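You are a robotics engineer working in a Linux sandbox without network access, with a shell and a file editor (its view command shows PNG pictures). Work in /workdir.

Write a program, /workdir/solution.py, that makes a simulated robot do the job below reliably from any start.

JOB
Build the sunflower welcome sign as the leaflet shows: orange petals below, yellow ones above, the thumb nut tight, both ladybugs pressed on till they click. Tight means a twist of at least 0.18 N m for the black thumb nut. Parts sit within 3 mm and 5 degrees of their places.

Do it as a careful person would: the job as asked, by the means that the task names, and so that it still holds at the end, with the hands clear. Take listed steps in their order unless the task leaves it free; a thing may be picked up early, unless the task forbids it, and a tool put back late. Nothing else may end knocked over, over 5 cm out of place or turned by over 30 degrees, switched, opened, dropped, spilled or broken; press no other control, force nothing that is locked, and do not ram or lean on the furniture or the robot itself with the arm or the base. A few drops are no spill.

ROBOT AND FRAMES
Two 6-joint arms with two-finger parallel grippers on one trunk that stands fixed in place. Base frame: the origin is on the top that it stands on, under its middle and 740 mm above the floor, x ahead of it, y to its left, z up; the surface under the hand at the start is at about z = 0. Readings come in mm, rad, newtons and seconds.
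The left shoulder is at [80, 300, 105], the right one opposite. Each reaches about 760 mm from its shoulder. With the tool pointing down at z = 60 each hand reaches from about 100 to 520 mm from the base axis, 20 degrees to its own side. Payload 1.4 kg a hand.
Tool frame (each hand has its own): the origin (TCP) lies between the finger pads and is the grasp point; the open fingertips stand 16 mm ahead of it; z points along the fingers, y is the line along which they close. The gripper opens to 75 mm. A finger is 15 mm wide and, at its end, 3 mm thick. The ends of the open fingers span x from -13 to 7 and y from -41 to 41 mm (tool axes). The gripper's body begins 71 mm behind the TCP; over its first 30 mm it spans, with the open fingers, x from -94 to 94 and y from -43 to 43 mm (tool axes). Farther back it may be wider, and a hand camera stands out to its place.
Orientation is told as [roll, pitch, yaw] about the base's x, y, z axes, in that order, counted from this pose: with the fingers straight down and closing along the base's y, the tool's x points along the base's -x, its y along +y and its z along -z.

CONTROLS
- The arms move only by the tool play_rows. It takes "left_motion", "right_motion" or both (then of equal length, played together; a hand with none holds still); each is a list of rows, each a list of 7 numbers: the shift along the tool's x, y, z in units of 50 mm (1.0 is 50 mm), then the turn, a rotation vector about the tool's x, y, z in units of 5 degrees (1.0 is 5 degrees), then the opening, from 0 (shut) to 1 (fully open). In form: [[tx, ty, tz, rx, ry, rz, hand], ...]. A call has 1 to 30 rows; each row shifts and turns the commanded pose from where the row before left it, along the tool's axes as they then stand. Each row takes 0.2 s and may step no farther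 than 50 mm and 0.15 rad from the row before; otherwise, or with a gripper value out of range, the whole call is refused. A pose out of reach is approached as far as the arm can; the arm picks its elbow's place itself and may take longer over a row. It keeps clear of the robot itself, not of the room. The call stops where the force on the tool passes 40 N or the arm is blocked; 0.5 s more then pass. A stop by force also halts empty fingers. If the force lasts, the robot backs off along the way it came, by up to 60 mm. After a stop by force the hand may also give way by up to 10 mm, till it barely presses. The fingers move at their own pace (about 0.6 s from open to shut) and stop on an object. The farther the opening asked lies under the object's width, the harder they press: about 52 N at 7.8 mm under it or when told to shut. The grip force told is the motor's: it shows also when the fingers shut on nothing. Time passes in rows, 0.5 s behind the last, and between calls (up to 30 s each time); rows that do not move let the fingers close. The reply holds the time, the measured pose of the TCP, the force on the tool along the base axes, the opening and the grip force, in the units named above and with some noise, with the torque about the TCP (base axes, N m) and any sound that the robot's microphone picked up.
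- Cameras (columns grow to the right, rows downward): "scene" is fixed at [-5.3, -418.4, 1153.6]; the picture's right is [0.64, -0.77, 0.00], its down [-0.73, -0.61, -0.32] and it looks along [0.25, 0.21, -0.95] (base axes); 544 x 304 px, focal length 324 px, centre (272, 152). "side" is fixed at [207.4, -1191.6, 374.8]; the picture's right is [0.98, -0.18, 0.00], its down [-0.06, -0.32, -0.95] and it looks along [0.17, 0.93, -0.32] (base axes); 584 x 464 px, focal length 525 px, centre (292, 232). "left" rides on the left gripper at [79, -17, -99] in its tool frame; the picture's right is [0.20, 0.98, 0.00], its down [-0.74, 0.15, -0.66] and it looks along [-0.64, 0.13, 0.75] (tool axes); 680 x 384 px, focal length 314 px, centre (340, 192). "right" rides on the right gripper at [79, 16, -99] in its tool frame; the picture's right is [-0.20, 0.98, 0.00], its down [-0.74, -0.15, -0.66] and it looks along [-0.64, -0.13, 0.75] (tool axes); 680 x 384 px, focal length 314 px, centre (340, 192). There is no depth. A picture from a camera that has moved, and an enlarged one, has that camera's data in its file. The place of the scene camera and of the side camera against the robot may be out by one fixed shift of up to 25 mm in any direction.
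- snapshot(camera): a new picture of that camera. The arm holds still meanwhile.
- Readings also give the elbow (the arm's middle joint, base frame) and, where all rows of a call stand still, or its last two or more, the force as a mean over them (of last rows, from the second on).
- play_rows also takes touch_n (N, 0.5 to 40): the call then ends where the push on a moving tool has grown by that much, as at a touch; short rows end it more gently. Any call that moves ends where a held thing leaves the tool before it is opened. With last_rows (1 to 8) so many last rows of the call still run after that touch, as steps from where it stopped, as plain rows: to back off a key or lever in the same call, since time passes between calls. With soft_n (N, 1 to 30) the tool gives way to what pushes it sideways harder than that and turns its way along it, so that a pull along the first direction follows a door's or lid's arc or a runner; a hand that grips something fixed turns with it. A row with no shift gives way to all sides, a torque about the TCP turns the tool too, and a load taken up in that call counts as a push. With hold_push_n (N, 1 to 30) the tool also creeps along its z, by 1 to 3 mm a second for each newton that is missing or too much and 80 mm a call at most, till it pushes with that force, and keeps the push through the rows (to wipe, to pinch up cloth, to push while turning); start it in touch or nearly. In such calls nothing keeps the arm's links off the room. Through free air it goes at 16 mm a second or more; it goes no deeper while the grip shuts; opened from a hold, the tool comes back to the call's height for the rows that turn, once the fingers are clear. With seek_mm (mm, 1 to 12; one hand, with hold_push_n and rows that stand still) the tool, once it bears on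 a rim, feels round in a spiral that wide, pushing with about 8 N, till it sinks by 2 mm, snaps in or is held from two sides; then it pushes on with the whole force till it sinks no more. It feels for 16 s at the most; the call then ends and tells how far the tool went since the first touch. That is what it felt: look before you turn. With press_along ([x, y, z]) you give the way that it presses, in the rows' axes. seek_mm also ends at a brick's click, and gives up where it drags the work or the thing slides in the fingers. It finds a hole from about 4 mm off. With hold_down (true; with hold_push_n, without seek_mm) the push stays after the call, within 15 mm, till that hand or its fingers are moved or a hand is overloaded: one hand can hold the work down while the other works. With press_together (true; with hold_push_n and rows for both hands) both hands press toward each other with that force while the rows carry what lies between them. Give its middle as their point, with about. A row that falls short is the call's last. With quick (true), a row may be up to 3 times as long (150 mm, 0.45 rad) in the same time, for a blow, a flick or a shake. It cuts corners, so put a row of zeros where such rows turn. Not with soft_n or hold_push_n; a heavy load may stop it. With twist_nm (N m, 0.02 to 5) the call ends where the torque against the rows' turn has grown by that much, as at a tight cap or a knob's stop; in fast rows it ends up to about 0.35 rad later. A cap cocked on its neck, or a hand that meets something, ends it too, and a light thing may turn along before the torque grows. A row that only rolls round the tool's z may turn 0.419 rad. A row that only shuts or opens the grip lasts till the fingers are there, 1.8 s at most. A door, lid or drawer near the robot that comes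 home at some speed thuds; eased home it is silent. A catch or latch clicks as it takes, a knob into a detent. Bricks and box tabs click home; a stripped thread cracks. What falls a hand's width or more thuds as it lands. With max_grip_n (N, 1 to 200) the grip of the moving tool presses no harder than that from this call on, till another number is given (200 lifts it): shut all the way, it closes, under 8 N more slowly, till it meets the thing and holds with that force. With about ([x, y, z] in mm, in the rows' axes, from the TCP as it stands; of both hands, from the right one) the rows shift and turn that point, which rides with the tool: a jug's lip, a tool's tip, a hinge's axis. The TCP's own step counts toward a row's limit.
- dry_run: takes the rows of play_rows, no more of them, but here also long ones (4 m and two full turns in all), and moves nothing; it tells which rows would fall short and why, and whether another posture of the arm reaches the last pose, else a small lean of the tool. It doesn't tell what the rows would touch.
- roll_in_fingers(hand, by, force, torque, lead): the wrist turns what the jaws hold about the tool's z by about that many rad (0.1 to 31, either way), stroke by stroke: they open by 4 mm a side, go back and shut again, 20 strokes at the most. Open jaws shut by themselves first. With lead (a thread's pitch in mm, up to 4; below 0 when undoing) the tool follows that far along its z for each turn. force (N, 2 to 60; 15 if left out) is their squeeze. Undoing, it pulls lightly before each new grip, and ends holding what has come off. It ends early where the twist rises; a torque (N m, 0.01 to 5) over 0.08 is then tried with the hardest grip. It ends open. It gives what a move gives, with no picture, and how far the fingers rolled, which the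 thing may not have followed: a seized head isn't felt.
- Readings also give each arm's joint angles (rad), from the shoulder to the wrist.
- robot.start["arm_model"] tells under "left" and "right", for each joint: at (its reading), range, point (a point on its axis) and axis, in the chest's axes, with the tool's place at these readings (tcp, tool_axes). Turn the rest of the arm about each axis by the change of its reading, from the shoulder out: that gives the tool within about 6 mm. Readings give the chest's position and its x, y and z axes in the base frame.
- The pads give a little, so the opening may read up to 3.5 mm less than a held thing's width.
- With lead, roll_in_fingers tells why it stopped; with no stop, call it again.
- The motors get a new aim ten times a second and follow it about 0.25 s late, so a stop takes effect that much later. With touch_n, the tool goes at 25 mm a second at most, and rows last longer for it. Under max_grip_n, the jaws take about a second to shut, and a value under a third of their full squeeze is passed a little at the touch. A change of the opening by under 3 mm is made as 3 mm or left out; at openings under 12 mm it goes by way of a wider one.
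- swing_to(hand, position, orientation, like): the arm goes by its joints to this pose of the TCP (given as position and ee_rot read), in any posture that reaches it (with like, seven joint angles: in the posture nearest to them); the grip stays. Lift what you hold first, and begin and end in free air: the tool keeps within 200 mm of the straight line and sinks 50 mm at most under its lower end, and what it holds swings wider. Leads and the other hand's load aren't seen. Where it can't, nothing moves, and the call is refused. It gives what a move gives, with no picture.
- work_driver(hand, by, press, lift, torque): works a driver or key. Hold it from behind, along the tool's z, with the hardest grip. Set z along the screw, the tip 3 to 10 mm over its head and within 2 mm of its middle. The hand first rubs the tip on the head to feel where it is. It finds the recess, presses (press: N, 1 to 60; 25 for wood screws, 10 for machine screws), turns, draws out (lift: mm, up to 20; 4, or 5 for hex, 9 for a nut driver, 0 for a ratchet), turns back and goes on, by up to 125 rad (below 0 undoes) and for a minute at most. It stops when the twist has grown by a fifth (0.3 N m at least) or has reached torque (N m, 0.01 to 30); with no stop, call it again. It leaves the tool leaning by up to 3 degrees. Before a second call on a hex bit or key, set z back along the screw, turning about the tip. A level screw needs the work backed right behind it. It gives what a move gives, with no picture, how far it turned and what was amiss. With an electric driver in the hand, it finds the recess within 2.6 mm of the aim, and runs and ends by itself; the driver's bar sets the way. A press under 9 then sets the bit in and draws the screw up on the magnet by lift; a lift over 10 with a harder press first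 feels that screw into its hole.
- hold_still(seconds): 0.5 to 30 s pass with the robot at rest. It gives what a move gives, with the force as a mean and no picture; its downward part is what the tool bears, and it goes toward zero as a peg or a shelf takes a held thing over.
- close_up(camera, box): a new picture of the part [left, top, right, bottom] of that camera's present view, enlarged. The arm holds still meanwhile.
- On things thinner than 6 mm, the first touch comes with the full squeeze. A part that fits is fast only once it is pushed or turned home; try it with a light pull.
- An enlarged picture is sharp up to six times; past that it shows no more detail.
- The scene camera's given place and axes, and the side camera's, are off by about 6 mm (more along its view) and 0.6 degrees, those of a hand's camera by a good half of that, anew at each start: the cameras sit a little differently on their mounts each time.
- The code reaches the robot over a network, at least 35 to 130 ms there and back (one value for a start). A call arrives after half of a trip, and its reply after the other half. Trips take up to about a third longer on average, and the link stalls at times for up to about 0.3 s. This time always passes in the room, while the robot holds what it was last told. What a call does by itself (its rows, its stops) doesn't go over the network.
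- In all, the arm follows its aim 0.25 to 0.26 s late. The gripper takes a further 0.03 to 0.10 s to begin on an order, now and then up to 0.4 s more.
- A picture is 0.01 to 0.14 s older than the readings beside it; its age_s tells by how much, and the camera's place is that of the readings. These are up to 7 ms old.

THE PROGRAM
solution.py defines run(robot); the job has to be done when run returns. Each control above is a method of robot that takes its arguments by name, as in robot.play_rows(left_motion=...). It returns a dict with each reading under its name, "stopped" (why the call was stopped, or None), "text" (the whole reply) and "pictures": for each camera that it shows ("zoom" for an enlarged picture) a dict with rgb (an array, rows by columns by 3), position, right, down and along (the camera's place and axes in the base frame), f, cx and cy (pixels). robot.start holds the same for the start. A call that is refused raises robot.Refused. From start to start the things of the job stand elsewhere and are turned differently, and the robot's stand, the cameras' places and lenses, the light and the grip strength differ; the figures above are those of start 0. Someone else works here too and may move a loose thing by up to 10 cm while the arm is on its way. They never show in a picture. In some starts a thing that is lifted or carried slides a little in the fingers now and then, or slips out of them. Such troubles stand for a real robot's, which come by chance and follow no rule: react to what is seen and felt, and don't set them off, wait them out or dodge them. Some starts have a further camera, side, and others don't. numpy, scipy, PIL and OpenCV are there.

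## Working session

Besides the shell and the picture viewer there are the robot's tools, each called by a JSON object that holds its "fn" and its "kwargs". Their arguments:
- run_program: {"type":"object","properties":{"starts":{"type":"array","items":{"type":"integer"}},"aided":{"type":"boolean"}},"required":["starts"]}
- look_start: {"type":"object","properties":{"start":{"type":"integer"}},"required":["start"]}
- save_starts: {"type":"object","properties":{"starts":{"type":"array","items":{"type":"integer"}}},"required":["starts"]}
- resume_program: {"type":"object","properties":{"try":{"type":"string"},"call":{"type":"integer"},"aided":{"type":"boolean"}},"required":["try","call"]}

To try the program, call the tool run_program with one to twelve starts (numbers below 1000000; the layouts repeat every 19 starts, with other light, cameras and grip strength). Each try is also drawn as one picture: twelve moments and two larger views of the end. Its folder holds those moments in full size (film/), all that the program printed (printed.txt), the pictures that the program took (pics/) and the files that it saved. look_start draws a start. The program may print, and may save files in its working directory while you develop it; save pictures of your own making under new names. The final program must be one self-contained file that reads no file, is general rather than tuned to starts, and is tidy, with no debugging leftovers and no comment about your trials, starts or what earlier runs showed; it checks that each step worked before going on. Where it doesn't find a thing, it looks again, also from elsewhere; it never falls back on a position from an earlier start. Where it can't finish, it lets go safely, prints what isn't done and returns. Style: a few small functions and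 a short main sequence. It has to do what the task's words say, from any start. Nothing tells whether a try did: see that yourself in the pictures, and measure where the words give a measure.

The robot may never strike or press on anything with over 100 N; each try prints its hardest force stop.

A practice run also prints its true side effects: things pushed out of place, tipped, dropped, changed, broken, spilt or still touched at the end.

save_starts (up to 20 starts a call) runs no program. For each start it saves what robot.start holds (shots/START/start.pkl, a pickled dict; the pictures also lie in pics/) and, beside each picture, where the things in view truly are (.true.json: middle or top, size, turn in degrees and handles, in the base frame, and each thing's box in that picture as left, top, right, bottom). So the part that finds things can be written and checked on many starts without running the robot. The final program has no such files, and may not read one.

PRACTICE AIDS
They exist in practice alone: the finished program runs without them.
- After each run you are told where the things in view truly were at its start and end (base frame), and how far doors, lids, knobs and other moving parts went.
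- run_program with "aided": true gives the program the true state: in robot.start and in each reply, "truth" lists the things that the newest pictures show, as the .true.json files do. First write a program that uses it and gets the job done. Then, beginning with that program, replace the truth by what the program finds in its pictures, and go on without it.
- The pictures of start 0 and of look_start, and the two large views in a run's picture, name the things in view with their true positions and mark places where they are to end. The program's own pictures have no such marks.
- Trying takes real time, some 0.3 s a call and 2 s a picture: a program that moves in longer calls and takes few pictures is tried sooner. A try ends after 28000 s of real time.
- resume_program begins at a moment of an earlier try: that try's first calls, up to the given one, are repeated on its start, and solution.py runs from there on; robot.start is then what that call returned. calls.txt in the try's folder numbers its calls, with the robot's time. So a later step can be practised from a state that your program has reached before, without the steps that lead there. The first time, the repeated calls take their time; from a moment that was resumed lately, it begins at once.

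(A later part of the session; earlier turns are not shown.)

```bash
cd /workdir; cat src/b_vision.py
```

```text
# ---------------------------------------------------------------- pictures

FLAT = (12, 12, 0.1, 0.002, 0.002, 0.25)     # the spread of a part's pose: on the table,
ROUGH = (12, 12, 2.5, 0.002, 0.002, 0.25)    # the same while the camera's height is in doubt,
ANYHOW = (8, 8, 8, 0.2, 0.2, 0.25)           # and wherever it may have fallen
CELL = 2                                     # mm in one cell of the table's map
CORNER = np.array([-80, -980])               # x and y of its first cell
CELLS = np.dstack([*(CORNER[:, None, None] + CELL * np.indices((450, 800))), np.zeros((450, 800))])
# Shares of red, green and blue, how far gloss may pale them, the range of brightness, and the
# colours that this one is easily taken for.
COLOURS = {'blue': ((.34, .54, 1), .15, (.13, 2), ['grey']),
           'green': ((.39, 1, .28), .15, (.11, 2), ['grey']),
           'red': ((1, .17, .15), .15, (.16, 2), ['orange']),
           'orange': ((1, .45, .07), .28, (.3, 2), ['yellow', 'wood', 'red']),
           'yellow': ((1, .81, .08), .3, (.28, 2), ['orange', 'wood']),
           'wood': ((1, .79, .52), 0, (.25, 2), ['grey', 'yellow', 'orange']),
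           'brown': ((1, .56, .37), 0, (.08, .36), ['grey']),
           'black': ((1, .95, .9), 0, (.01, .17), ['grey']),
           'jet': ((1, .95, .9), 0, (.01, .17), ['grey']),
           'grey': ((1, 1, .99), 0, (.3, 2), ['black'])}


def table_colour(rgb):
    """The colour cast of a picture, taken from its pale pixels."""
    pixels = rgb[::4, ::4].reshape(-1, 3).astype(float)
    low, high = pixels.min(1), pixels.max(1)
    pale = pixels[(low > high / 2) & (high > 75) & (high < 245)]
    return np.median(pale / pale[:, 1:2], 0)


def unlikeness(rgb, cast):
    """For each colour, how far each pixel is from it."""
    shares = cv2.GaussianBlur(rgb, (0, 0), 0.6) / np.float32(255 * cast) + 0.04
    light, result = shares.max(2), {}
    shares /= light[..., None]
    for name, (shade, gloss, brightness, _) in COLOURS.items():
        result[name], to_white = np.abs(np.log(light / light.clip(*brightness))) / 2, 1 - np.float32(shade)
        for row in range(0, len(rgb), 100):
            off = shares[row:row + 100] - np.float32(shade)
            off -= (off @ to_white / (to_white @ to_white)).clip(0, gloss)[..., None] * to_white
            result[name][row:row + 100] += norm(off, axis=2)
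    return result


def sharp_scene(robot, zoom=3):
    """The scene camera's picture, put together from enlarged parts."""
    whole = robot.start['pictures']['scene']
    size = np.array(whole['rgb'].shape[1::-1])
    sharp = dict(whole, **{key: zoom * whole[key] for key in ('f', 'cx', 'cy')})
    sharp['rgb'] = cv2.resize(whole['rgb'], None, fx=zoom, fy=zoom)
    for corner in np.column_stack(grid(range(zoom), range(zoom))):
        box = np.clip([size * corner // zoom - 2, size * (corner + 1) // zoom + 2], 0, size)
        part = robot.close_up(camera='scene', box=box.ravel().tolist())['pictures']['zoom']
        scale = sharp['f'] / part['f']
        shift = [sharp[key] - 0.5 - scale * (part[key] - 0.5) for key in ('cx', 'cy')]
        cv2.warpAffine(part['rgb'], np.c_[scale * np.eye(2), shift], (zoom * size).tolist(), sharp['rgb'],
                       borderMode=cv2.BORDER_TRANSPARENT)
    return sharp


def nominal_camera(picture):
    return frame(picture['position'], [picture['right'], picture['down'], picture['along']])


class View:
    """A picture, with the pose of its camera and the things that block its sight."""

    def __init__(self, picture, camera, cast):
        self.rgb, self.T = picture['rgb'].astype(np.float32), camera
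        self.linear = (self.rgb / 255) ** 2.2       # blurred edges keep their place only in linear light
        self.f, self.middle = picture['f'], np.array([picture['cx'], picture['cy']]) - 0.5
        self.size = np.array(self.rgb.shape[1::-1])
        self.unlike, self.blockers = unlikeness(self.rgb, cast), []

    def project(self, points):
        local = carry(inv(self.T), points)
        return self.f * local[..., :2] / np.maximum(local[..., 2:], 1) + self.middle

    def mask(self, colour):
        rivals = np.min([self.unlike[rival] for rival in COLOURS[colour][3]], 0)
        return np.uint8(self.unlike[colour] < rivals.clip(0, 0.33))

    def shows(self, pixels):
        return ((pixels > 3) & (pixels < self.size - 4)).all(-1)

    def sample(self, image, pixels):
        pixels = np.clip(pixels, -1, self.size).astype(np.float32)
        return cv2.remap(image, pixels, None, cv2.INTER_LINEAR, borderMode=cv2.BORDER_REPLICATE)

    def open_cells(self, known):
        """The cells of the table's map that the picture shows, and not at a grazing angle."""
        eye = self.T[:3, 3]
        cells = CELLS[::2, ::2].reshape(-1, 3)
        shown = self.shows(self.project(cells)) & (norm(cells - eye, axis=1) < 200 + 1.7 * eye[2])
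        shown[shown] = ~hidden(cells[shown], eye, self.blockers + known)
        shown = cv2.erode(shown.reshape(225, 400).astype(np.uint8), np.ones((3, 3)))
        return shown.repeat(2, 0).repeat(2, 1) > 0

    def shadow(self, kind, T):
        """For each solid, the outline of the cells that it hides."""
        eye = self.T[:3, 3]
        for solid in kind.solids:
            if solid.colour == kind.colour:
                rays = carry(T, solid.corners) - eye
                cells = (eye[:2] - rays[:, :2] * eye[2] / rays[:, 2:] - CORNER) / CELL
                yield cv2.convexHull(np.int32(cells[:, ::-1] * 16))[:, 0]


def paint(outlines):
    """Outlines (in sixteenths of a cell) as a small mask, and the cell of its corner."""
    outlines = list(outlines)
    corner = np.vstack(outlines).min(0) // 16
    mask = np.zeros((np.vstack(outlines).max(0) // 16 - corner + 2)[::-1], np.float32)
    for outline in outlines:
        cv2.fillConvexPoly(mask, outline - 16 * corner, 1, shift=4)
    return mask, corner[::-1]


def window(image, corner, size):
    """A piece of the table's map, with zeros beyond its border."""
    shift = np.float32([[1, 0, -corner[1]], [0, 1, -corner[0]]])
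    return cv2.warpAffine(image, shift, tuple(int(n) for n in size[::-1]), flags=cv2.INTER_NEAREST)


def best_match(view, kind, votes, cell, height):
    """The pose near this cell at which the kind covers the most votes, and their share."""
    eye = view.T[:3, 3]
    top = max(solid.centre[2] for solid in kind.solids if solid.colour == kind.colour) + height
    place = eye[:2] + (CORNER + CELL * cell - eye[:2]) * (1 - top / eye[2])
    reach, best = int(kind.solids[0].radius * 0.7 / CELL) + 2, (0, None)
    for turn in kind.turns:
        mask, corner = paint(view.shadow(kind, pose(*place, height, rz=turn)))
        area = window(votes, corner - reach, np.array(mask.shape) + 2 * reach)
        _, share, _, at = cv2.minMaxLoc(cv2.matchTemplate(area, mask, cv2.TM_CCORR) / mask.sum())
        if share > best[0]:
            shift = (np.array(at[::-1]) - reach) * CELL * (1 - top / eye[2])
            best = share, pose(*(place + shift), height, rz=turn)
    return best


def find(view, kind, shown, height=0, least=0.4):
    """The things of a kind that lie flat in the shown cells, roughly; their cells are struck off."""
    own = view.sample(view.mask(kind.colour), view.project(CELLS))
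    own = cv2.morphologyEx(own, cv2.MORPH_CLOSE, np.ones((4, 4))) * shown
    count, _, stats, middles = cv2.connectedComponentsWithStats(own)
    found, smallest = [], least * kind.solids[0].radius ** 2 / CELL ** 2
    for blob in 1 + np.argsort(-stats[1:, cv2.CC_STAT_AREA])[:16]:
        for _ in range(3 if stats[blob, cv2.CC_STAT_AREA] > smallest else 0):
            votes = np.float32(2.0 * own - 1) * shown
            share, T = best_match(view, kind, votes, middles[blob, ::-1], height)
            if share < least:
                break
            found.append(Thing(kind, T))
            found[-1].support = share
            for outline in view.shadow(kind, T):
                cv2.fillConvexPoly(shown.view(np.uint8), outline, 0, shift=4)
    return found


def share_shown(thing, shown):
    """The share of a part's footprint that lies in the shown cells."""
    cells = (carry(thing.T, footprint(thing.kind))[:, :2] - CORNER) // CELL
    return shown[tuple(np.clip(cells, 0, np.array(shown.shape) - 1).astype(int).T)].mean()


def both_ways(kind, poses):
    """The poses and, for a blade, the same with its tip to the other side."""
    return [T @ turn for turn in [pose(), pose(x=-10, rz=pi)][:1 + (kind in BLADES)] for T in poses]


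def best_fit(views, kind, poses, known, spread, reaches):
    """Fits a thing of the kind from each of the poses; gives the one that the pictures bear out best."""
    trials = [Thing(kind, T) for T in poses]
    for trial in trials:
        fit(views, [trial], known, [slack_of(trial, spread)], reaches)
    return max(trials, key=lambda trial: trial.support * trial.edges ** 0.2)


def find_parts(view, shown, known, expected):
    """All parts in the shown cells: those that stand out by colour, and those expected there."""
    left, eye = shown.copy(), view.T[:3, 3]
    found = [thing for kind in PARTS for thing in find(view, kind, left)]
    found += [Thing(thing.kind, thing.T) for thing in expected if share_shown(thing, shown) > 0.5
              and not any(t.kind is thing.kind and apart(thing.T, t.T)[0] < 25 for t in found)]
    for thing in found:
        reach = np.clip(8 * view.f / apart(view.T, thing.T)[0], 5, 16)
        T = best_fit([view], thing.kind, both_ways(thing.kind, [thing.T]), known, ROUGH, (reach, 5, 2)).T
        thing.T = pose(*(eye + (T[:3, 3] - eye) * eye[2] / (eye[2] - T[2, 3])), rz=twist(T)[5])
    return found


def colour_votes(view, colour, known, points):
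    """For each point 1 where the picture shows the colour and no known thing explains that,
    -1 where it shows another colour, and else 0."""
    eye, pixels = view.T[:3, 3], view.project(points)
    column, row = np.clip(pixels.round(), 0, view.size - 1).astype(int).T
    explained = hidden(eye + 3 * (points - eye), eye, known, colour)
    in_sight = view.shows(pixels) & ~hidden(points, eye, view.blockers + known)
    return in_sight * np.where(view.mask(colour)[row, column], ~explained, -1)


def find_stray(views, part, known, dice):
    """The best guess for a part that lies anyhow within a hand's width of its last known pose."""
    size, low = (66, 66, 26), np.r_[part.T[:2, 3] - 130, 0]
    points = low + 4 * np.indices(size).reshape(3, -1).T
    votes = sum(colour_votes(view, part.kind.colour, known, points) for view in views).reshape(size).astype(float)
    top = part.kind.solids[0].corners[:, 2].max()
    body = np.vstack([footprint(part.kind) + [0, 0, share * top] for share in (-0.3, 0.2)])
    centre, guesses = points[gaussian_filter(votes, 2).argmax()], []
    for toppled, lean in ((0, 0), (0, 0.15), (0, 0.45), (pi / 2, 0.1)):
        poses = pose(*centre, rz=ALL_ROUND) @ pose(rx=toppled)
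        for scatter in (1, 0.6, 0.3, 0.15):
            steps = dice.normal(0, scatter, (2000, 6)) * [12, 12, 8, lean, lean, 0.3]
            poses = poses[dice.integers(len(poses), size=2000)] @ pose(*steps.T)
            score = map_coordinates(votes, ((carry(poses, body) - low) / 4).T, order=1).mean(0)
            poses = poses[np.argsort(-score * (poses[:, 2, 2] > -0.2))[:40]]
        guesses.append(poses[0] @ pose(z=-top / 2))
    guesses = [part.T, part.goal] + both_ways(part.kind, guesses)
    return best_fit(views, part.kind, guesses, known, ANYHOW, (14, 8, 4, 2))


def find_leaflet(view):
    """The pose at which the leaflet's lower rim is brightest against its surroundings, or None."""
    along, up = np.linspace(-205, 205, 15), np.linspace(15, 130, 7)
    light = np.log(view.rgb.min(2) + 20)
    x, y = grid(np.arange(420, 800, 5), np.arange(-550, 250, 7))

    def rim(poses, inset):
        points = [(0, y, inset) for y in along] + [(0, s * (215 - inset), z) for s in (1, -1) for z in up]
        pixels = view.project(carry(poses @ SHEET, np.array(points)))
        pixels = np.clip(pixels.round().astype(int), 0, view.size - 1)
        return light[pixels[..., 1], pixels[..., 0]]

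    least, best = 0.15, None
    for turn in np.arange(-0.3, 0.31, 0.03):
        poses = pose(x, y, rz=turn)
        contrast = np.clip(rim(poses, 7) - rim(poses, -7), -0.3, 0.3).mean(1)
        if contrast.max() > least:
            least, best = contrast.max(), poses[contrast.argmax()]
    return best


class Slack:
    """A freedom to move about a centre that some things share, and how far it is likely used."""

    def __init__(self, centre, spread, things):
        self.centre, self.things, self.used = centre, things, np.zeros(6)
        self.covariance = np.diag(np.square(spread))

    def move(self, step):
        self.used += step
        motion = self.centre @ pose(*step) @ inv(self.centre)
        for thing in self.things:
            thing.T = motion @ thing.T


def slack_of(thing, spread, riders=()):
    """A thing's own slack; a round thing does not show its turn."""
    return Slack(thing.T, (*spread[:5], spread[5] if len(thing.kind.turns) > 1 else 1e-5), [thing, *riders])


def outline(view, thing, scene):
    """The thing's outline as far as it shows against other colours: for each sample the point in
    the thing's frame, the pixel, the outward normal there, the length in pixels and the colour."""
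    solids, eye = thing.kind.solids, view.T[:3, 3]
    edges = np.concatenate([solid.edges for solid in solids])
    colours = np.concatenate([np.full(len(solid.edges), solid.colour) for solid in solids])
    sight = (inv(thing.T) @ view.T)[:3, 3] - edges[:, 0]
    keep = (edges[:, 2:] @ sight[..., None]).prod((1, 2)) < 0
    keep[keep] = view.shows(view.project(carry(thing.T, edges[keep, 0])))
    keep[keep] = ~hidden(carry(thing.T, edges[keep, 0]), eye, scene)
    point, step, left, right = edges[keep].swapaxes(0, 1)
    pixel, ahead, out = view.project(carry(thing.T, np.array(
        [point, point + step / 10, point + (left + right) / 10])))
    normal = (ahead - pixel)[:, ::-1] * [10, -10]
    length = norm(normal, axis=1) + 1e-9
    normal *= (np.sign((normal * (out - pixel)).sum(1)) / length)[:, None]
    beside = np.c_[(pixel + 2.5 * normal - view.middle) / view.f, np.ones(len(pixel))]
    colours, shows = colours[keep], np.ones(len(pixel), bool)
    for colour in set(colours):
        shows[colours == colour] = ~hidden(carry(view.T, 2000 * beside[colours == colour]), eye, scene, colour)
    return point[shows], pixel[shows], normal[shows], length[shows], colours[shows]


def edge_offsets(view, pixel, normal, colours, reach):
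    """How far out along each normal the colour ends, in pixels; nan where it does not."""
    steps = np.arange(-reach - 3, reach + 3.1, 0.5)
    lines = pixel[:, None] + normal[:, None] * steps[:, None]
    slope, seen = (norm(gaussian_filter1d(view.sample(image, lines), 1.5, axis=1, order=1), axis=2)
                   for image in (view.linear, view.rgb))
    unlike = np.zeros(slope.shape)
    for colour in set(colours):
        unlike[colours == colour] = view.sample(view.unlike[colour], lines[colours == colour])
    inside = np.roll(unlike, 4, 1)
    change = np.roll(unlike, -4, 1) - inside
    dark = (colours == 'jet') | (colours == 'red')      # only a sharp step tells these from their shadows
    if dark.any():
        light = np.log(view.sample(view.rgb, lines[dark]) + 30)
        sharp, soft = (gaussian_filter1d(light, width, axis=1, order=1) for width in (1.5, 4))
        slope[dark] = norm(sharp, axis=2)
        change[dark] = 3.5 * (slope[dark] - norm(soft, axis=2)) * ((change[dark] > 0.08) | (sharp.sum(2) > 0))
        inside[dark] = np.minimum(inside[dark], np.roll(view.sample(view.unlike['jet'], lines[dark]), 4, 1))
    peak = (slope >= np.roll(slope, 1, 1)) & (slope >= np.roll(slope, -1, 1)) & (np.abs(steps) <= reach)
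    score = peak * (seen > 1.2) * (change - 0.08).clip(0, 0.4) * (0.6 - inside).clip(0, 0.3)
    score *= np.sqrt(seen) / (1 + (steps / reach) ** 2)
    rows, best = np.arange(len(pixel)), np.clip(score.argmax(1), 1, len(steps) - 2)
    a, b, c = (slope[rows, best + k] for k in (-1, 0, 1))
    offset = steps[best] + 0.25 * (a - c) / (a - 2 * b + c - 1e-9)
    return np.where(score[rows, best] > 0, offset, np.nan)


def fit(views, things, known, slacks, reaches, shared=0):
    """Uses the slacks to lay the things' outlines on the pictures' edges, which are sought within
    each of the reaches (pixels) in turn. shared adds to the covariance of the first two slacks.
    Gives the covariance that is left."""
    covariance = block_diag(*[slack.covariance for slack in slacks])
    covariance[:12, :12] += shared
    for reach in reaches:
        matches = []
        for thing in things:
            thing.edges = met = 0
            for view in views:
                point, pixel, normal, length, colours = outline(view, thing, things + known + view.blockers)
                if len(point):
                    offset = edge_offsets(view, pixel, normal, colours, reach)
                    ok, target = ~np.isnan(offset), (pixel * normal).sum(1) + offset
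                    matches.append((view, thing, point[ok], normal[ok], target[ok], length[ok]))
                    thing.edges, met = thing.edges + length.sum(), met + length[np.abs(offset) < 1.2].sum()
            thing.support = met / max(thing.edges, 1)
        for tolerance in (reach / 2, reach / 3, reach / 4):
            left = adjust(matches, slacks, inv(covariance), tolerance)
    return left


def adjust(matches, slacks, stiffness, tolerance):
    """One robust least-squares step of the slacks; gives their covariance."""
    A, b = stiffness, stiffness @ np.concatenate([slack.used for slack in slacks])
    for view, thing, point, normal, target, length in matches:
        points = carry(thing.T, point)
        miss, *moved = (view.project(points + 0.01 * np.eye(4, 3, -1)[:, None]) * normal).sum(2) - target
        slope = (np.array(moved) - miss).T / 0.01
        J = np.zeros((len(miss), len(slacks), 6))
        for k, slack in enumerate(slacks):
            sense = (thing in slack.things) - (view in slack.things)
            if sense:
                lever, local = carry(inv(slack.centre), points), slope @ slack.centre[:3, :3]
                J[:, k] = sense * np.hstack([local, np.cross(lever, local)])
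        J = J.reshape(len(miss), len(b))
        weight = np.minimum(length, 4) / (2 + 2 * tolerance ** 2) / (1 + (miss / tolerance) ** 2) ** 2
        A, b = A + J.T @ (J * weight[:, None]), b + J.T @ (miss * weight)
    for slack, step in zip(slacks, -np.linalg.solve(A, b).reshape(-1, 6)):
        slack.move(step)
    return inv(A)
```

```bash
cd /workdir; cat src/c_arm.py
```

```text
# ---------------------------------------------------------------- the arms

DOWN = pose(ry=pi)                                          # the tool, fingers down
ROW = np.array([50] * 3 + [pi / 36] * 3)                    # the units of a row
FRICTION = np.array([10, 22, -20, 17, 17, -16]) / 1000      # how far each joint may stick
STIFFNESS = np.array([80, 80, 80, 10, 10, 10]) * 1000       # of each joint, in N mm per rad
FADE = np.linspace(1.4, 0.6, 8)                             # a shake that dies away
BACK = pose(z=-45)                                          # from a grasp to where the hand looks at it


class Arm:
    """One arm. Postures are joint readings; calibration turns them into true poses."""

    def __init__(self, robot, side):
        self.robot, self.side = robot, side
        model = {key: np.array(value) for key, value in robot.start['arm_model'][side].items()}
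        chest = frame(robot.start['chest position'], robot.start['chest axes'])
        self.moving = np.ptp(model['range'], axis=1) > 0.1
        self.rest, self.limits = model['at'][self.moving], model['range'][self.moving].T
        self.pivots = carry(chest, model['point'][self.moving])
        axes = model['axis'][self.moving] @ chest[:3, :3].T
        self.axes = axes / norm(axes, axis=1)[:, None]
        upper, fore = np.diff(self.pivots[1:4], axis=0)
        self.limits[0, 2] = self.rest[2] - np.arccos(upper @ fore / norm(upper) / norm(fore)) + 0.28   # never straight
        self.screws = np.zeros((6, 4, 4))
        self.screws[:, :3, :3] = np.cross(np.eye(3), self.axes[:, None])
        self.screws[:, :3, 3] = np.cross(self.pivots, self.axes)
        self.home = chest @ frame(model['tcp'], model['tool_axes'])
        self.base = pose(*self.pivots[0, :2])
        self.neighbour = Thing(PARKED_ARM, pose(*self.pivots[0, :2] * [1, -1]))
        self.bias = np.zeros(14)        # what the joints' readings lack, the tool's shift and turn, the base's lean
        self.error = pose()             # what else the last picture showed amiss
        self.sag = np.zeros(6)          # the readings less the command, at rest
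        self.refused = []               # postures in which it would meet the robot
        self.opening, self.held, self.grip = 75, None, None     # grip: the held part in the tool's frame
        self.calibrated = False
        self.read(robot.start)
        picture = robot.start['pictures'][side]
        self.mount = inv(self.flange(self.q)) @ nominal_camera(picture)
        self.cast = table_colour(picture['rgb'])
        self.sight = View(picture, self.mount, self.cast)       # the camera in the tool's frame
        self.lookouts = self.high_postures()
        self.fresh = np.ones(len(self.lookouts))
        self.anchor()

    def links(self, q):
        turns = (q - self.rest)[..., None, None]
        joints = np.eye(4) + np.sin(turns) * self.screws + (1 - np.cos(turns)) * (self.screws @ self.screws)
        for k in range(1, 6):
            joints[..., k, :, :] = joints[..., k - 1, :, :] @ joints[..., k, :, :]
        return joints

    def flange(self, q):
        """The tool's pose as the robot reads it."""
        return self.links(q)[..., 5, :, :] @ self.home

    def stance(self, bias):
        """How the whole arm truly stands against its readings."""
        return self.error @ self.base @ pose(0, 0, 0, *bias[..., 12:].T) @ inv(self.base)

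    def tool(self, q, change=0):
        """The tool's true pose."""
        bias = self.bias + change
        return self.stance(bias) @ self.flange(q + bias[..., :6]) @ pose(*bias[..., 6:12].T)

    def radius(self, T):
        """How far a pose lies from the arm's upright axis."""
        return norm(T[..., :2, 3] - self.base[:2, 3], axis=-1)

    def bearing(self, T):
        return np.arctan2(T[..., 1, 3] - self.base[1, 3], T[..., 0, 3] - self.base[0, 3])

    def joints_for(self, T, seed):
        """The joint angles that bring the flange nearest to T, and whether they get it there."""
        q = seed + np.zeros(T.shape[:-2] + (6,))
        for _ in range(20):
            links = self.links(q)
            now, turned = links[..., 5, :, :] @ self.home, links[..., :3, :3]
            axes = (turned @ self.axes[..., None])[..., 0]
            levers = now[..., None, :3, 3] - (turned @ self.pivots[..., None])[..., 0] - links[..., :3, 3]
            J = np.concatenate([np.cross(axes, levers), 200 * axes], -1)
            swing = np.cross(now[..., :3, :3], T[..., :3, :3], axis=-2).sum(-1)
            miss = np.concatenate([(T - now)[..., :3, 3], 100 * swing], -1)
            if (np.abs(miss) < 0.01).all():
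                break
            step = np.linalg.solve(J @ J.swapaxes(-1, -2) + 50 * np.eye(6), J @ miss[..., None])[..., 0]
            step /= np.maximum(1, 2 * np.abs(step).max(-1, keepdims=True))
            q = np.clip(q + step, self.limits[0] - 0.1, self.limits[1] + 0.1)
        return q, (norm(miss, axis=-1) < 0.5) & (np.abs((T - now)[..., :3, :3]).max((-1, -2)) < 0.1)

    def solve(self, T, seed=None, margin=0.07):
        """The posture that puts the tool at T, and whether there is one."""
        if seed is None:
            seed = self.rest + self.bearing(T)[..., None] * np.eye(6)[0] * self.axes[0, 2]
        q, ok = self.joints_for(inv(self.stance(self.bias)) @ T @ inv(pose(*self.bias[6:12])), seed + self.bias[:6])
        q = q - self.bias[:6]
        return q, ok & ((q > self.limits[0] + margin) & (q < self.limits[1] - margin)).all(-1)

    def high_postures(self):
        """Many postures from which the camera overlooks some of the table."""
        low, high = (-2.2, 210, 70, -0.5, -0.25, -1.8), (2.2, 520, 170, 0.3, 0.25, 1.8)
        bearing, radius, z, pitch, lean, roll = np.random.default_rng(0).uniform(low, high, (3000, 6)).T
        tools = self.base @ pose(rz=bearing) @ pose(radius, 0, z, lean, pitch) @ pose(rz=roll) @ DOWN
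        q, ok = self.solve(tools, margin=0.12)
        return q[ok & ((self.tool(q) @ self.mount)[:, 2, 3] > 170)]

    def parked(self, bearing):
        """The posture in which the arm is drawn in and swung out to its own side by the bearing."""
        return self.solve(self.base @ pose(rz=np.sign(self.base[1, 3]) * bearing) @ pose(270, 0, 135) @ DOWN)[0]

    def sees(self, q, points):
        """Whether the camera would have each point in near and open sight from each posture."""
        local = carry(inv(self.tool(q)), points)
        pixels = self.sight.project(local)
        clear = (pixels[..., 1] < 150) | (np.abs(pixels[..., 0] - 340) > 265)
        between = (np.abs(local[..., 1] - self.mount[1, 3]) < 0.16 * (local[..., 2] + 99)) & (pixels[..., 1] < 300)
        return self.sight.shows(pixels) & (clear | between) & (norm(local, axis=-1) < 400)

    def read(self, reply):
        turn = Rotation.from_euler('xyz', reply[self.side + '_ee_rot']).as_rotvec()
        seed = np.array(reply[self.side + '_joint angles'])[self.moving]
        self.width, self.reply = reply[self.side + '_width'], reply
        self.follow(pose(*reply[self.side + '_position'], *turn) @ DOWN, seed)
        if self.held and any(sound in reply['text'].partition('heard:')[2] for sound in ('snap', 'click')):
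            self.held.clicked = True

    def follow(self, flange, seed):
        self.q = self.joints_for(flange, seed)[0]
        if self.held:
            self.held.T = self.tool(self.q) @ self.grip

    def anchor(self):
        """Commands the posture that the arm is in, so that later rows start from a known pose."""
        self.command = np.clip(self.q, self.limits[0] + 0.02, self.limits[1] - 0.02)
        T = self.flange(self.command)
        turn = Rotation.from_matrix((T @ DOWN)[:3, :3]).as_euler('xyz')
        with suppress(self.robot.Refused):
            self.read(self.robot.swing_to(hand=self.side, position=T[:3, 3].tolist(), orientation=turn.tolist(),
                                          like=self.reply[self.side + '_joint angles']))

    def rows(self, path):
        poses = self.flange(np.vstack([self.command, path]))
        steps = twist(inv(poses[:-1]) @ poses[1:]) / ROW
        return {self.side + '_motion': [[*row, self.opening / 75] for row in steps.tolist()]}

    def allowed(self, path):
        """Whether the robot would follow the path without meeting itself."""
        sparse = path[np.unique(np.linspace(0, len(path) - 1, 12).round().astype(int))]
        return 'short' not in self.robot.dry_run(**self.rows(sparse))['text']

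    def play(self, path, **limits):
        """Follows the postures; tells whether a rising torque ended that early."""
        for first in range(0, len(path), 30):
            self.read(self.robot.play_rows(**self.rows(path[first:first + 30]), **limits))
            self.command, reason = path[first:first + 30][-1], self.reply['stopped']
            if 'out of reach' in self.reply['text']:
                self.refused.append(self.command)
                reason = reason or 'the arm fell short'
            if reason:
                self.anchor()
                if 'torque' in reason:
                    return True
                raise Setback(reason)
        return False

    def line(self, stops, fineness=1):
        """Postures from stop to stop, so many to a row, with a pause at each stop."""
        path = []
        for start, end in zip(stops, stops[1:]):
            probes = self.flange(np.linspace(start, end, 11))
            shift, turn = apart(probes[:-1], probes[1:])
            rows = int(10 * fineness * max(shift.max() / 35, turn.max() / 0.12)) + 1
            path += [*np.linspace(start, end, rows + 1)[1:], end] if shift.any() else []
        return np.array(path or stops[-1:])

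    def straight(self, T, stride):
        """Postures along the straight way of the tool to T, a stride apart."""
        start = self.tool(self.command + self.sag)
        shift, turn = apart(start, T)
        steps = np.linspace(0, twist(inv(start) @ T), int(max(shift / stride, turn / 0.03)) + 2)[1:]
        path, ok = self.solve(start @ pose(*steps.T), self.q, margin=0.03)
        if not ok.all():
            raise Setback('the way is out of reach')
        return path

    def shake_along(self, path, fade):
        """Follows the postures with a shake that keeps the joints from sticking, and lets that die away."""
        strength = np.r_[np.full(len(path) - 1, 1.1), fade]
        path = np.vstack([path[:-1], path[[-1] * len(fade)]])
        load = max(1, self.radius(self.tool(path[-1])) / 370)
        shake = FRICTION * [1, load, load, 1, 1, 1] * (strength * (-1) ** np.arange(len(path))[::-1])[:, None]
        self.play(np.vstack([np.repeat(path + shake, 2, 0), path[-1:]]) - self.sag)

    def glide(self, T, stride=6, fade=FADE):
        """Moves the tool straight to T."""
        self.shake_along(self.straight(T, stride), fade)

    def settle(self, T, within=np.inf):
        """Glides to T in free air, again if it ends too far off, and notes how far the joints sag there."""
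        for _ in range(3):
            self.glide(T)
            self.sag = np.clip(0.4 * self.sag + 0.6 * (self.q - self.command), -0.025, 0.025)
            if apart(T, self.tool(self.q))[0] < within:
                return

    def lift(self, height=25):
        """Draws the tool straight up or, where it does not reach there, back along its axis."""
        tool = self.tool(self.q)
        for T in (pose(z=height) @ tool, pose(z=height / 2) @ tool @ pose(z=-height), tool @ BACK):
            if self.solve(T, self.q, margin=0.04)[1]:
                return self.glide(T, 12, FADE[-2:])

    def press(self, force):
        """Bends the joints so that the held part bears straight down with the force, and eases off again."""
        heights = (self.tool(self.q + 1e-4 * np.eye(7, 6, -1)) @ self.grip)[:, 2, 3]
        bend = force * (heights[0] - heights[1:]) / 1e-4 / STIFFNESS
        self.play(self.command + np.outer(np.interp(range(18), [0, 8, 14, 17], [0, 1, 1, 0]), bend))

    def drive(self, path, **limits):
        """Follows the postures without a shake, each joint commanded ahead by its friction."""
        ahead = 0.9 * np.abs(FRICTION) * np.clip(np.gradient(path, axis=0) / 0.002, -1, 1)
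        return self.play((path + ahead - self.sag)[1:], **limits)

    def set_opening(self, opening, **limits):
        if min(opening, 75) != self.opening:
            self.opening = min(opening, 75)
            self.play(np.array([self.command] * 3), **limits)

    def view(self):
        picture = self.robot.snapshot(camera=self.side)['pictures'][self.side]
        self.error = pose()
        self.follow(nominal_camera(picture) @ inv(self.mount), self.q)
        return View(picture, self.tool(self.q) @ self.sight.T, self.cast)

    def gripper(self):
        return Thing(Kind('gripper', 'black', fingers(self.width) + gripper_body(self.width)), self.tool(self.q))

    def body(self):
        """The whole arm, generously, as something that blocks the sight."""
        joints = carry(self.links(self.q + self.bias[:6]), self.pivots[:, None])
        cube = np.column_stack(grid(*[(-48, 48)] * 3))
        centres, radii = self.spheres(self.q, self.width)
        hand = centres[:, None] + cube * (radii[:, None, None] + 15) / 55
        pieces = [joints[1:3] + cube, joints[2:4] + cube, np.vstack([joints[3:] + cube, hand])]
        return Thing(Kind('arm', None, [Solid(None, piece.reshape(-1, 3)) for piece in pieces], None), pose())

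    def find_fingers(self):
        """Measures where the camera sits against the open fingers; tells whether they were seen well."""
        view, gripper = self.view(), self.gripper()
        fit([view], [gripper], [], [Slack(gripper.T, (4, 4, 4, 0.004, 0.004, 0.004), [gripper])], (18, 9, 4, 2, 2))
        if gripper.support > 0.7:
            self.sight.T = inv(gripper.T) @ view.T
        return gripper.support > 0.7

    def spheres(self, q, opening, load=True):
        """Centres and radii of spheres that cover the hand, its camera, the wrist and the load."""
        z, across, face, side = grid([15.6, 12, 8, 3, -3, -11, -22, -35], np.linspace(0, 1, 5), (0, 1), (1, -1))
        far, thick = (np.interp(z, [-35, -10.7, 15.6], row) for row in ([-51, -28, -4], [18, 7.4, 2.8]))
        tips = np.c_[7 + (far - 7) * across, side * (opening / 2 + face * thick * (1 - 0.7 * across)), z, 0 * z]
        x, y = grid([-88, -60, -30, 0], np.array([-1, -0.5, 0, 0.5, 1]) * (opening / 2 + 22))
        body = np.c_[x, y, np.where(np.abs(y) > opening / 2, -54, -76), np.full(len(x), 18)]
        balls = np.vstack([tips, body, (88, self.mount[1, 3], -112, 27), (40, 8, -116, 18), (-44, 0, -120, 40)])
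        if load and self.held:
            underside = carry(self.grip, footprint(self.held.kind))
            balls = np.vstack([balls, np.c_[underside, np.zeros(len(underside))]])
        wrist = carry(self.links(q + self.bias[:6])[..., 4, :, :] @ self.home, np.array([[-112, 0, -163]]))
        return np.concatenate([carry(self.tool(q), balls[:, :3]), wrist], -2), np.r_[balls[:, 3], 52]

    def room(self, q, opening, things, load=True):
        """How far the hand stays from the table and the things in these postures, up to 30 mm."""
        rooms = []
        for some in np.array_split(q.reshape(-1, 6), q.size // 1500 + 1):
            centres, radii = self.spheres(some, opening, load)
            gaps = clearance(centres, things + [self.neighbour], radii + 30)
            rooms.append((np.minimum(gaps, centres[..., 2]) - radii).min(-1))
        return np.concatenate(rooms).reshape(q.shape[:-1])
```

```bash
cd /workdir; cat src/d_bench.py
```

```text
# ---------------------------------------------------------------- what is on the table

SEATED = (0.3, 0.3, 0.15, 0.003, 0.003, 0.015)      # spreads: a part on its pegs,
SCREWED = (0.01, 0.01, 1, 1e-4, 1e-4, 1e-4)         # the nut along its thread,
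DOUBTFUL = (3, 3, 3, 0.08, 0.08, 0.1)               # a part that may have missed them,
HELD = (3, 1, 1.5, 0.02, 0.05, 0.05)                # a part in the fingers,
PINCHED = (3, 3, 0.2, 0.01, 0.01, 0)                # a small one there, whose distance hardly shows,
RESTING = (0.4, 0.4, 0.03, 2e-4, 2e-4, 0.002)       # the board since the last picture,
CALIBRATED = (1, 1, 1, 0.003, 0.003, 0.003)         # a hand against its calibration,
BIAS = np.array([0.025] * 6 + [1] * 3 + [0.005] * 3 + [0.015] * 2)     # an arm that is not calibrated yet
SPOTS = CELLS[5::10, 5::10].reshape(-1, 3)
TABLE = Thing(None, pose())


class Bench:
    """The two arms and what is known of the things around them."""

    def __init__(self, robot):
        self.robot = robot
        self.arms = [Arm(robot, 'right'), Arm(robot, 'left')]
        self.fixed = [Thing(TRUNK, pose())]
        self.board, self.board_lost = None, True
        self.placed, self.loose = [], []            # the parts on their pegs, and those flat on the table
        self.strays, self.lost = [], None           # a part that is neither, and one that has to be sought
        self.glimpses = []                          # colours on the table that no flat part explains
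        self.extent = np.array([arm.base[:2, 3] for arm in self.arms])
        self.unseen = np.ones(len(SPOTS))           # how much each spot is worth a look
        self.doubt = np.diag(np.r_[BIAS, BIAS, 0, 0, 0] ** 2)   # of both biases and the board's x, y and turn
        self.scene_error, self.dice, self.setbacks = pose(), np.random.default_rng(0), 0

    def sign(self):
        return [self.board] + self.placed if self.board else []

    def seated(self, kind):
        return [part for part in self.placed if part.kind is kind]

    def things(self):
        return self.fixed + self.sign() + self.loose + self.strays

    def on_table(self, points):
        """Whether the points lie among the arms' bases and all that has been seen on the table."""
        sides = ConvexHull(self.extent).equations
        return (points[:, :2] @ sides[:, :2].T + sides[:, 2] < 0).all(1)

    def route(self, arm, goal):
        """A free path to the posture, no higher than it has to be, and with the arm drawn in only
        where it has to be; None if there is none."""
        ends, tall = np.array([arm.command, goal]), self.things() + [Thing(CLUTTER, pose())]
        least, tools, paths = min(arm.room(ends, arm.width, self.things()).min(), 15), arm.tool(ends), []
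        for folds, rise in zip(*grid((0, 2), (0, 20, 40, 65, 95, 130))):
            above, ok = arm.solve(pose(z=rise) @ tools, ends)
            above = np.where(ok[:, None], above, ends - np.outer(rise / arm.radius(tools), np.eye(6)[1]))
            folded = np.where([0, 1, 1, 1, 0, 0], arm.parked(0), above)
            across = [above[0], *folded[:folds], above[1]] if rise else [ends[0], *folded[:folds], goal]
            if len(arm.line(across)) <= 2 or arm.room(arm.line(across, 4), arm.width, tall).min() > 18:
                path = arm.line([ends[0], *across, goal])
                paths.append((arm.room(path, arm.width, self.things()).min(), path))
                if paths[-1][0] > least - 3:
                    break
        room, path = max(paths, key=lambda choice: choice[0], default=(-np.inf, None))
        return path if room > min(least - 3, 3) else None

    def go(self, arm, goal, then=None):
        """Moves the arm to a posture, unless that or the one to follow cannot be reached."""
        for other in self.arms:
            if other is not arm:
                self.park(other)
        arm.anchor()
        path = self.route(arm, goal - arm.sag)
        if path is None or not arm.allowed(path if then is None else np.vstack([path, then])):
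            return False
        arm.play(path)
        return True

    def park(self, arm, bearing=1.1):
        """Swings the arm out to its own side."""
        if np.abs(arm.command - arm.parked(bearing)).max() > 0.1:
            path = self.route(arm, arm.parked(bearing))
            if path is None:
                raise Setback(f'the {arm.side} arm has no free way')
            arm.play(path)

    def overlook(self, arms, points, worth=1):
        """Moves one of the arms to a fresh place from which it sees many of the points; gives that arm."""
        choices = []
        for arm in arms:
            gain = np.concatenate([(arm.sees(q, points) * worth).sum(1) for q in np.array_split(arm.lookouts, 20)])
            gain = gain * arm.fresh * (1 - 0.1 * np.abs(arm.lookouts - arm.q).max(1))
            choices += [(gain[k], arm, k) for k in np.argsort(-gain)[:60]]
        for _, arm, k in sorted(choices, key=lambda choice: -choice[0]):
            q, arm.fresh[k] = arm.lookouts[k], 0.2
            if arm.room(q, arm.width, self.things()) > 25 and self.go(arm, q):
                arm.fresh = np.minimum(arm.fresh, 0.2 + norm((arm.lookouts - q) * [0.4, 1, 1, 1, 2, 0.6], axis=1))
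                return arm
        raise Setback('there is no place to look from')

    def look(self, arm):
        """Takes a picture, corrects the poses of the hand and of all things that it shows, and gives it."""
        view, gripper = arm.view(), arm.gripper()
        view.blockers = [gripper] + self.fixed + [other.body() for other in self.arms if other is not arm]
        held = [arm.held] if arm.held else []
        known, effect = self.sign() + self.strays + held, self.effect(arm)
        before, shared = [thing.T for thing in known], effect @ self.doubt @ effect.T
        slacks = [Slack(gripper.T, CALIBRATED, [view, gripper] + held), slack_of(self.board, RESTING, self.placed)]
        slacks += [slack_of(thing, spread, thing.riders) for things, spread in (
            (self.placed, SEATED), (self.seated(NUT), SCREWED), (self.strays, DOUBTFUL),
            (held, PINCHED if held and arm.held.kind in SMALL else HELD)) for thing in things]
        fit([view], known, [], slacks, (45, 30, 20, 12, 6) if shared.max() > 40 else (12, 6), shared)
        shown = view.open_cells(known)
        found = find_parts(view, shown, known, self.loose)
        slacks += [slack_of(thing, FLAT) for thing in found]
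        left = fit([view], known + found, [], slacks, (8, 4, 2, 2), shared)
        if self.board.edges < 100 or self.board.support > 0.5:
            self.learn(effect, shared + block_diag(*[slack.covariance for slack in slacks[:2]]),
                       np.r_[slacks[0].used, slacks[1].used], left[:12, :12])
        else:
            for thing, T in zip(self.sign(), before):
                thing.T = T
        arm.error = gripper.T @ inv(arm.tool(arm.q))
        if held:
            arm.grip = inv(gripper.T) @ arm.held.T
        self.remember(found, shown)
        if self.board.edges > 300 and self.board.support < 0.4:
            self.board_lost = True
            raise Setback('the board is not where it was')
        return view

    def effect(self, arm):
        """How the slacks of the hand and the board follow from the values that are in doubt."""
        effect, first = np.zeros((12, 31)), 14 * self.arms.index(arm)
        effect[:6, first:first + 14] = twist(inv(arm.tool(arm.q)) @ arm.tool(arm.q, 1e-4 * np.eye(14))).T / 1e-4
        effect[[6, 7, 11], [28, 29, 30]] = 1
        return effect

    def learn(self, effect, expected, used, left):
        """Carries what a picture told about the two slacks over to the arms' calibration."""
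        self.unsettle(RESTING[0], RESTING[5])
        gain = self.doubt @ effect.T @ inv(expected)
        self.doubt += np.diag(np.r_[BIAS, BIAS, 0, 0, 0] / 60) ** 2 - gain @ (expected - left) @ gain.T
        for arm, change in zip(self.arms, (gain @ used)[:28].reshape(2, 14)):
            arm.bias += change

    def unsettle(self, shift, turn):
        """Notes that the board may have moved by about so much."""
        self.doubt[28:, 28:] += np.diag([shift, shift, turn]) ** 2

    def remember(self, found, shown):
        """Replaces the loose things in the shown cells by those found there."""
        sure = [thing for thing in found if thing.support > 0.55]
        self.glimpses += [thing for thing in found if thing not in sure]
        self.loose = sure + [thing for thing in self.loose if share_shown(thing, shown) < 0.8
                             and all(apart(thing.T, other.T)[0] > 22 for other in sure)]
        self.extent = np.vstack([self.extent] + [thing.T[:2, 3] for thing in sure + self.sign()[:1] + self.fixed])
        self.unseen[cv2.erode(shown.view(np.uint8), np.ones((15, 15)))[5::10, 5::10].ravel() > 0] = 0

    def survey(self, bearing):
        """Maps the table with the scene camera, the arms swung out to that bearing."""
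        for arm in self.arms:
            self.park(arm, bearing)
        picture = sharp_scene(self.robot)
        view = View(picture, self.scene_error @ nominal_camera(picture), table_colour(picture['rgb']))
        view.blockers = [arm.body() for arm in self.arms]
        if self.board_lost:
            self.find_board(view)
        aim = Slack(self.board.T, (20, 20, 20, 0.01, 0.01, 0.03), [view])
        fit([view], self.sign(), self.strays, [aim], (24, 12, 6, 3, 2))
        if self.board.support < 0.5:
            self.board_lost = True
            raise Setback('the board is not where it was')
        self.scene_error, leaflet = view.T @ inv(nominal_camera(picture)), find_leaflet(view)
        if leaflet is not None:
            self.fixed[1:] = [Thing(LEAFLET, leaflet)]
        known = self.fixed + self.sign() + self.strays
        shown = view.open_cells(known)
        found = find_parts(view, shown, known, self.loose)
        fit([view], found, known, [slack_of(thing, FLAT) for thing in found] or [aim], (2, 2))
        self.remember(found, shown)

    def find_board(self, view):
        """Finds the board wherever it lies, either way round, and moves the sign there."""
        rough = find(view, BOARD, view.open_cells([]), least=0.25)
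        if not rough:
            raise Setback('the board is not in sight')
        turns = rough[0].T @ pose(rz=[0, pi])
        if self.placed:
            turns = turns[[apart(turns, self.board.T)[1].argmin()]]
        board = best_fit([view], BOARD, turns, [], (20, 20, 15, 0.01, 0.01, 0.1), (30, 15, 8, 4, 2))
        self.board, (x, y, *_, turn) = self.board or board, twist(board.T)
        motion = pose(x, y, rz=turn) @ inv(self.board.T)
        for thing in self.sign():
            thing.T = motion @ thing.T
        self.doubt = block_diag(self.doubt[:28, :28], np.diag([18, 18, 0.03]) ** 2)

    def calibrate(self, arm, views):
        """Measures the board from several places, and with it the errors of the arm's readings."""
        marks = np.vstack([BOARD.solids[0].corners[::8]] + [solid.centre for solid in BOARD.solids[1:]])
        for _ in range(3 * views):
            self.overlook([arm], carry(self.board.T, marks))
            with suppress(Setback):
                self.look(arm)
            views -= self.board.support > 0.5
            if not views:
                return
        raise Setback(f'the {arm.side} camera does not get the board measured')

    def take_bearings(self):
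        """Finds the board afresh; the first time, it also calibrates the arms and maps all the table."""
        fresh = [arm for arm in self.arms if not arm.calibrated]
        for arm in fresh:
            for bearing in (1.1, 0.6, 1.5):
                if not arm.find_fingers():
                    self.park(arm, bearing)
                else:
                    break
        self.survey(1.1 + 0.4 * (self.setbacks % 3 == 2))
        for arm in fresh or self.arms[:1]:
            self.calibrate(arm, 1 if arm.calibrated else 4)
            arm.calibrated = True
        self.board_lost = False
        if fresh:
            self.survey(0.1)

    def hunt(self, part, rounds=2):
        """Looks from several places for a part that lies anyhow, about where it was last known to be."""
        self.strays, views, guess = [], [], part
        for spread in (60, 35)[:rounds]:
            marks = np.column_stack(grid([-spread, 0, spread], [-spread, 0, spread], [20])) + np.r_[guess.T[:2, 3], 0]
            views += [self.look(self.overlook(self.arms, marks)) for _ in range(3)]
            guess = find_stray(views, part, self.things(), self.dice)
            if guess.support > 0.55 and guess.edges > 5 * part.kind.solids[0].radius:
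                part.T, part.support = guess.T, guess.support
                self.strays = [part]
                return
            if guess.support < 0.25:
                return

    def search(self, kind):
        """Looks for a part of the kind: with the scene camera, then with the hands' cameras,
        and last wherever it may lie on top of something."""
        def found():
            return any(thing.kind is kind for thing in self.loose + self.strays)

        self.loose, self.strays, self.glimpses = [thing for thing in self.loose if thing.kind is not kind], [], []
        for bearing in (0.1, 1.1, 1.9):
            if not found():
                self.survey(bearing)
        for _ in range(6):
            if not found():
                worth = (self.unseen + 0.02) * self.on_table(SPOTS)
                arm = self.overlook(self.arms, SPOTS, worth * (clearance(SPOTS + [0, 0, 4], self.things(), 20) > 5))
                self.unseen[arm.sees(arm.q, SPOTS)] *= 0.3
                self.look(arm)
        hints = sorted((thing for thing in self.glimpses if thing.kind is kind), key=lambda thing: -thing.support)
        for part in hints[:2] + [Thing(kind, self.board.T @ pose(x, 0, 100)) for x in (-80, 80)]:
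            if not found():
                self.hunt(part, rounds=1 + (self.setbacks > 0))
        if not found():
            raise Setback(f'no {kind.name} is in sight')
```

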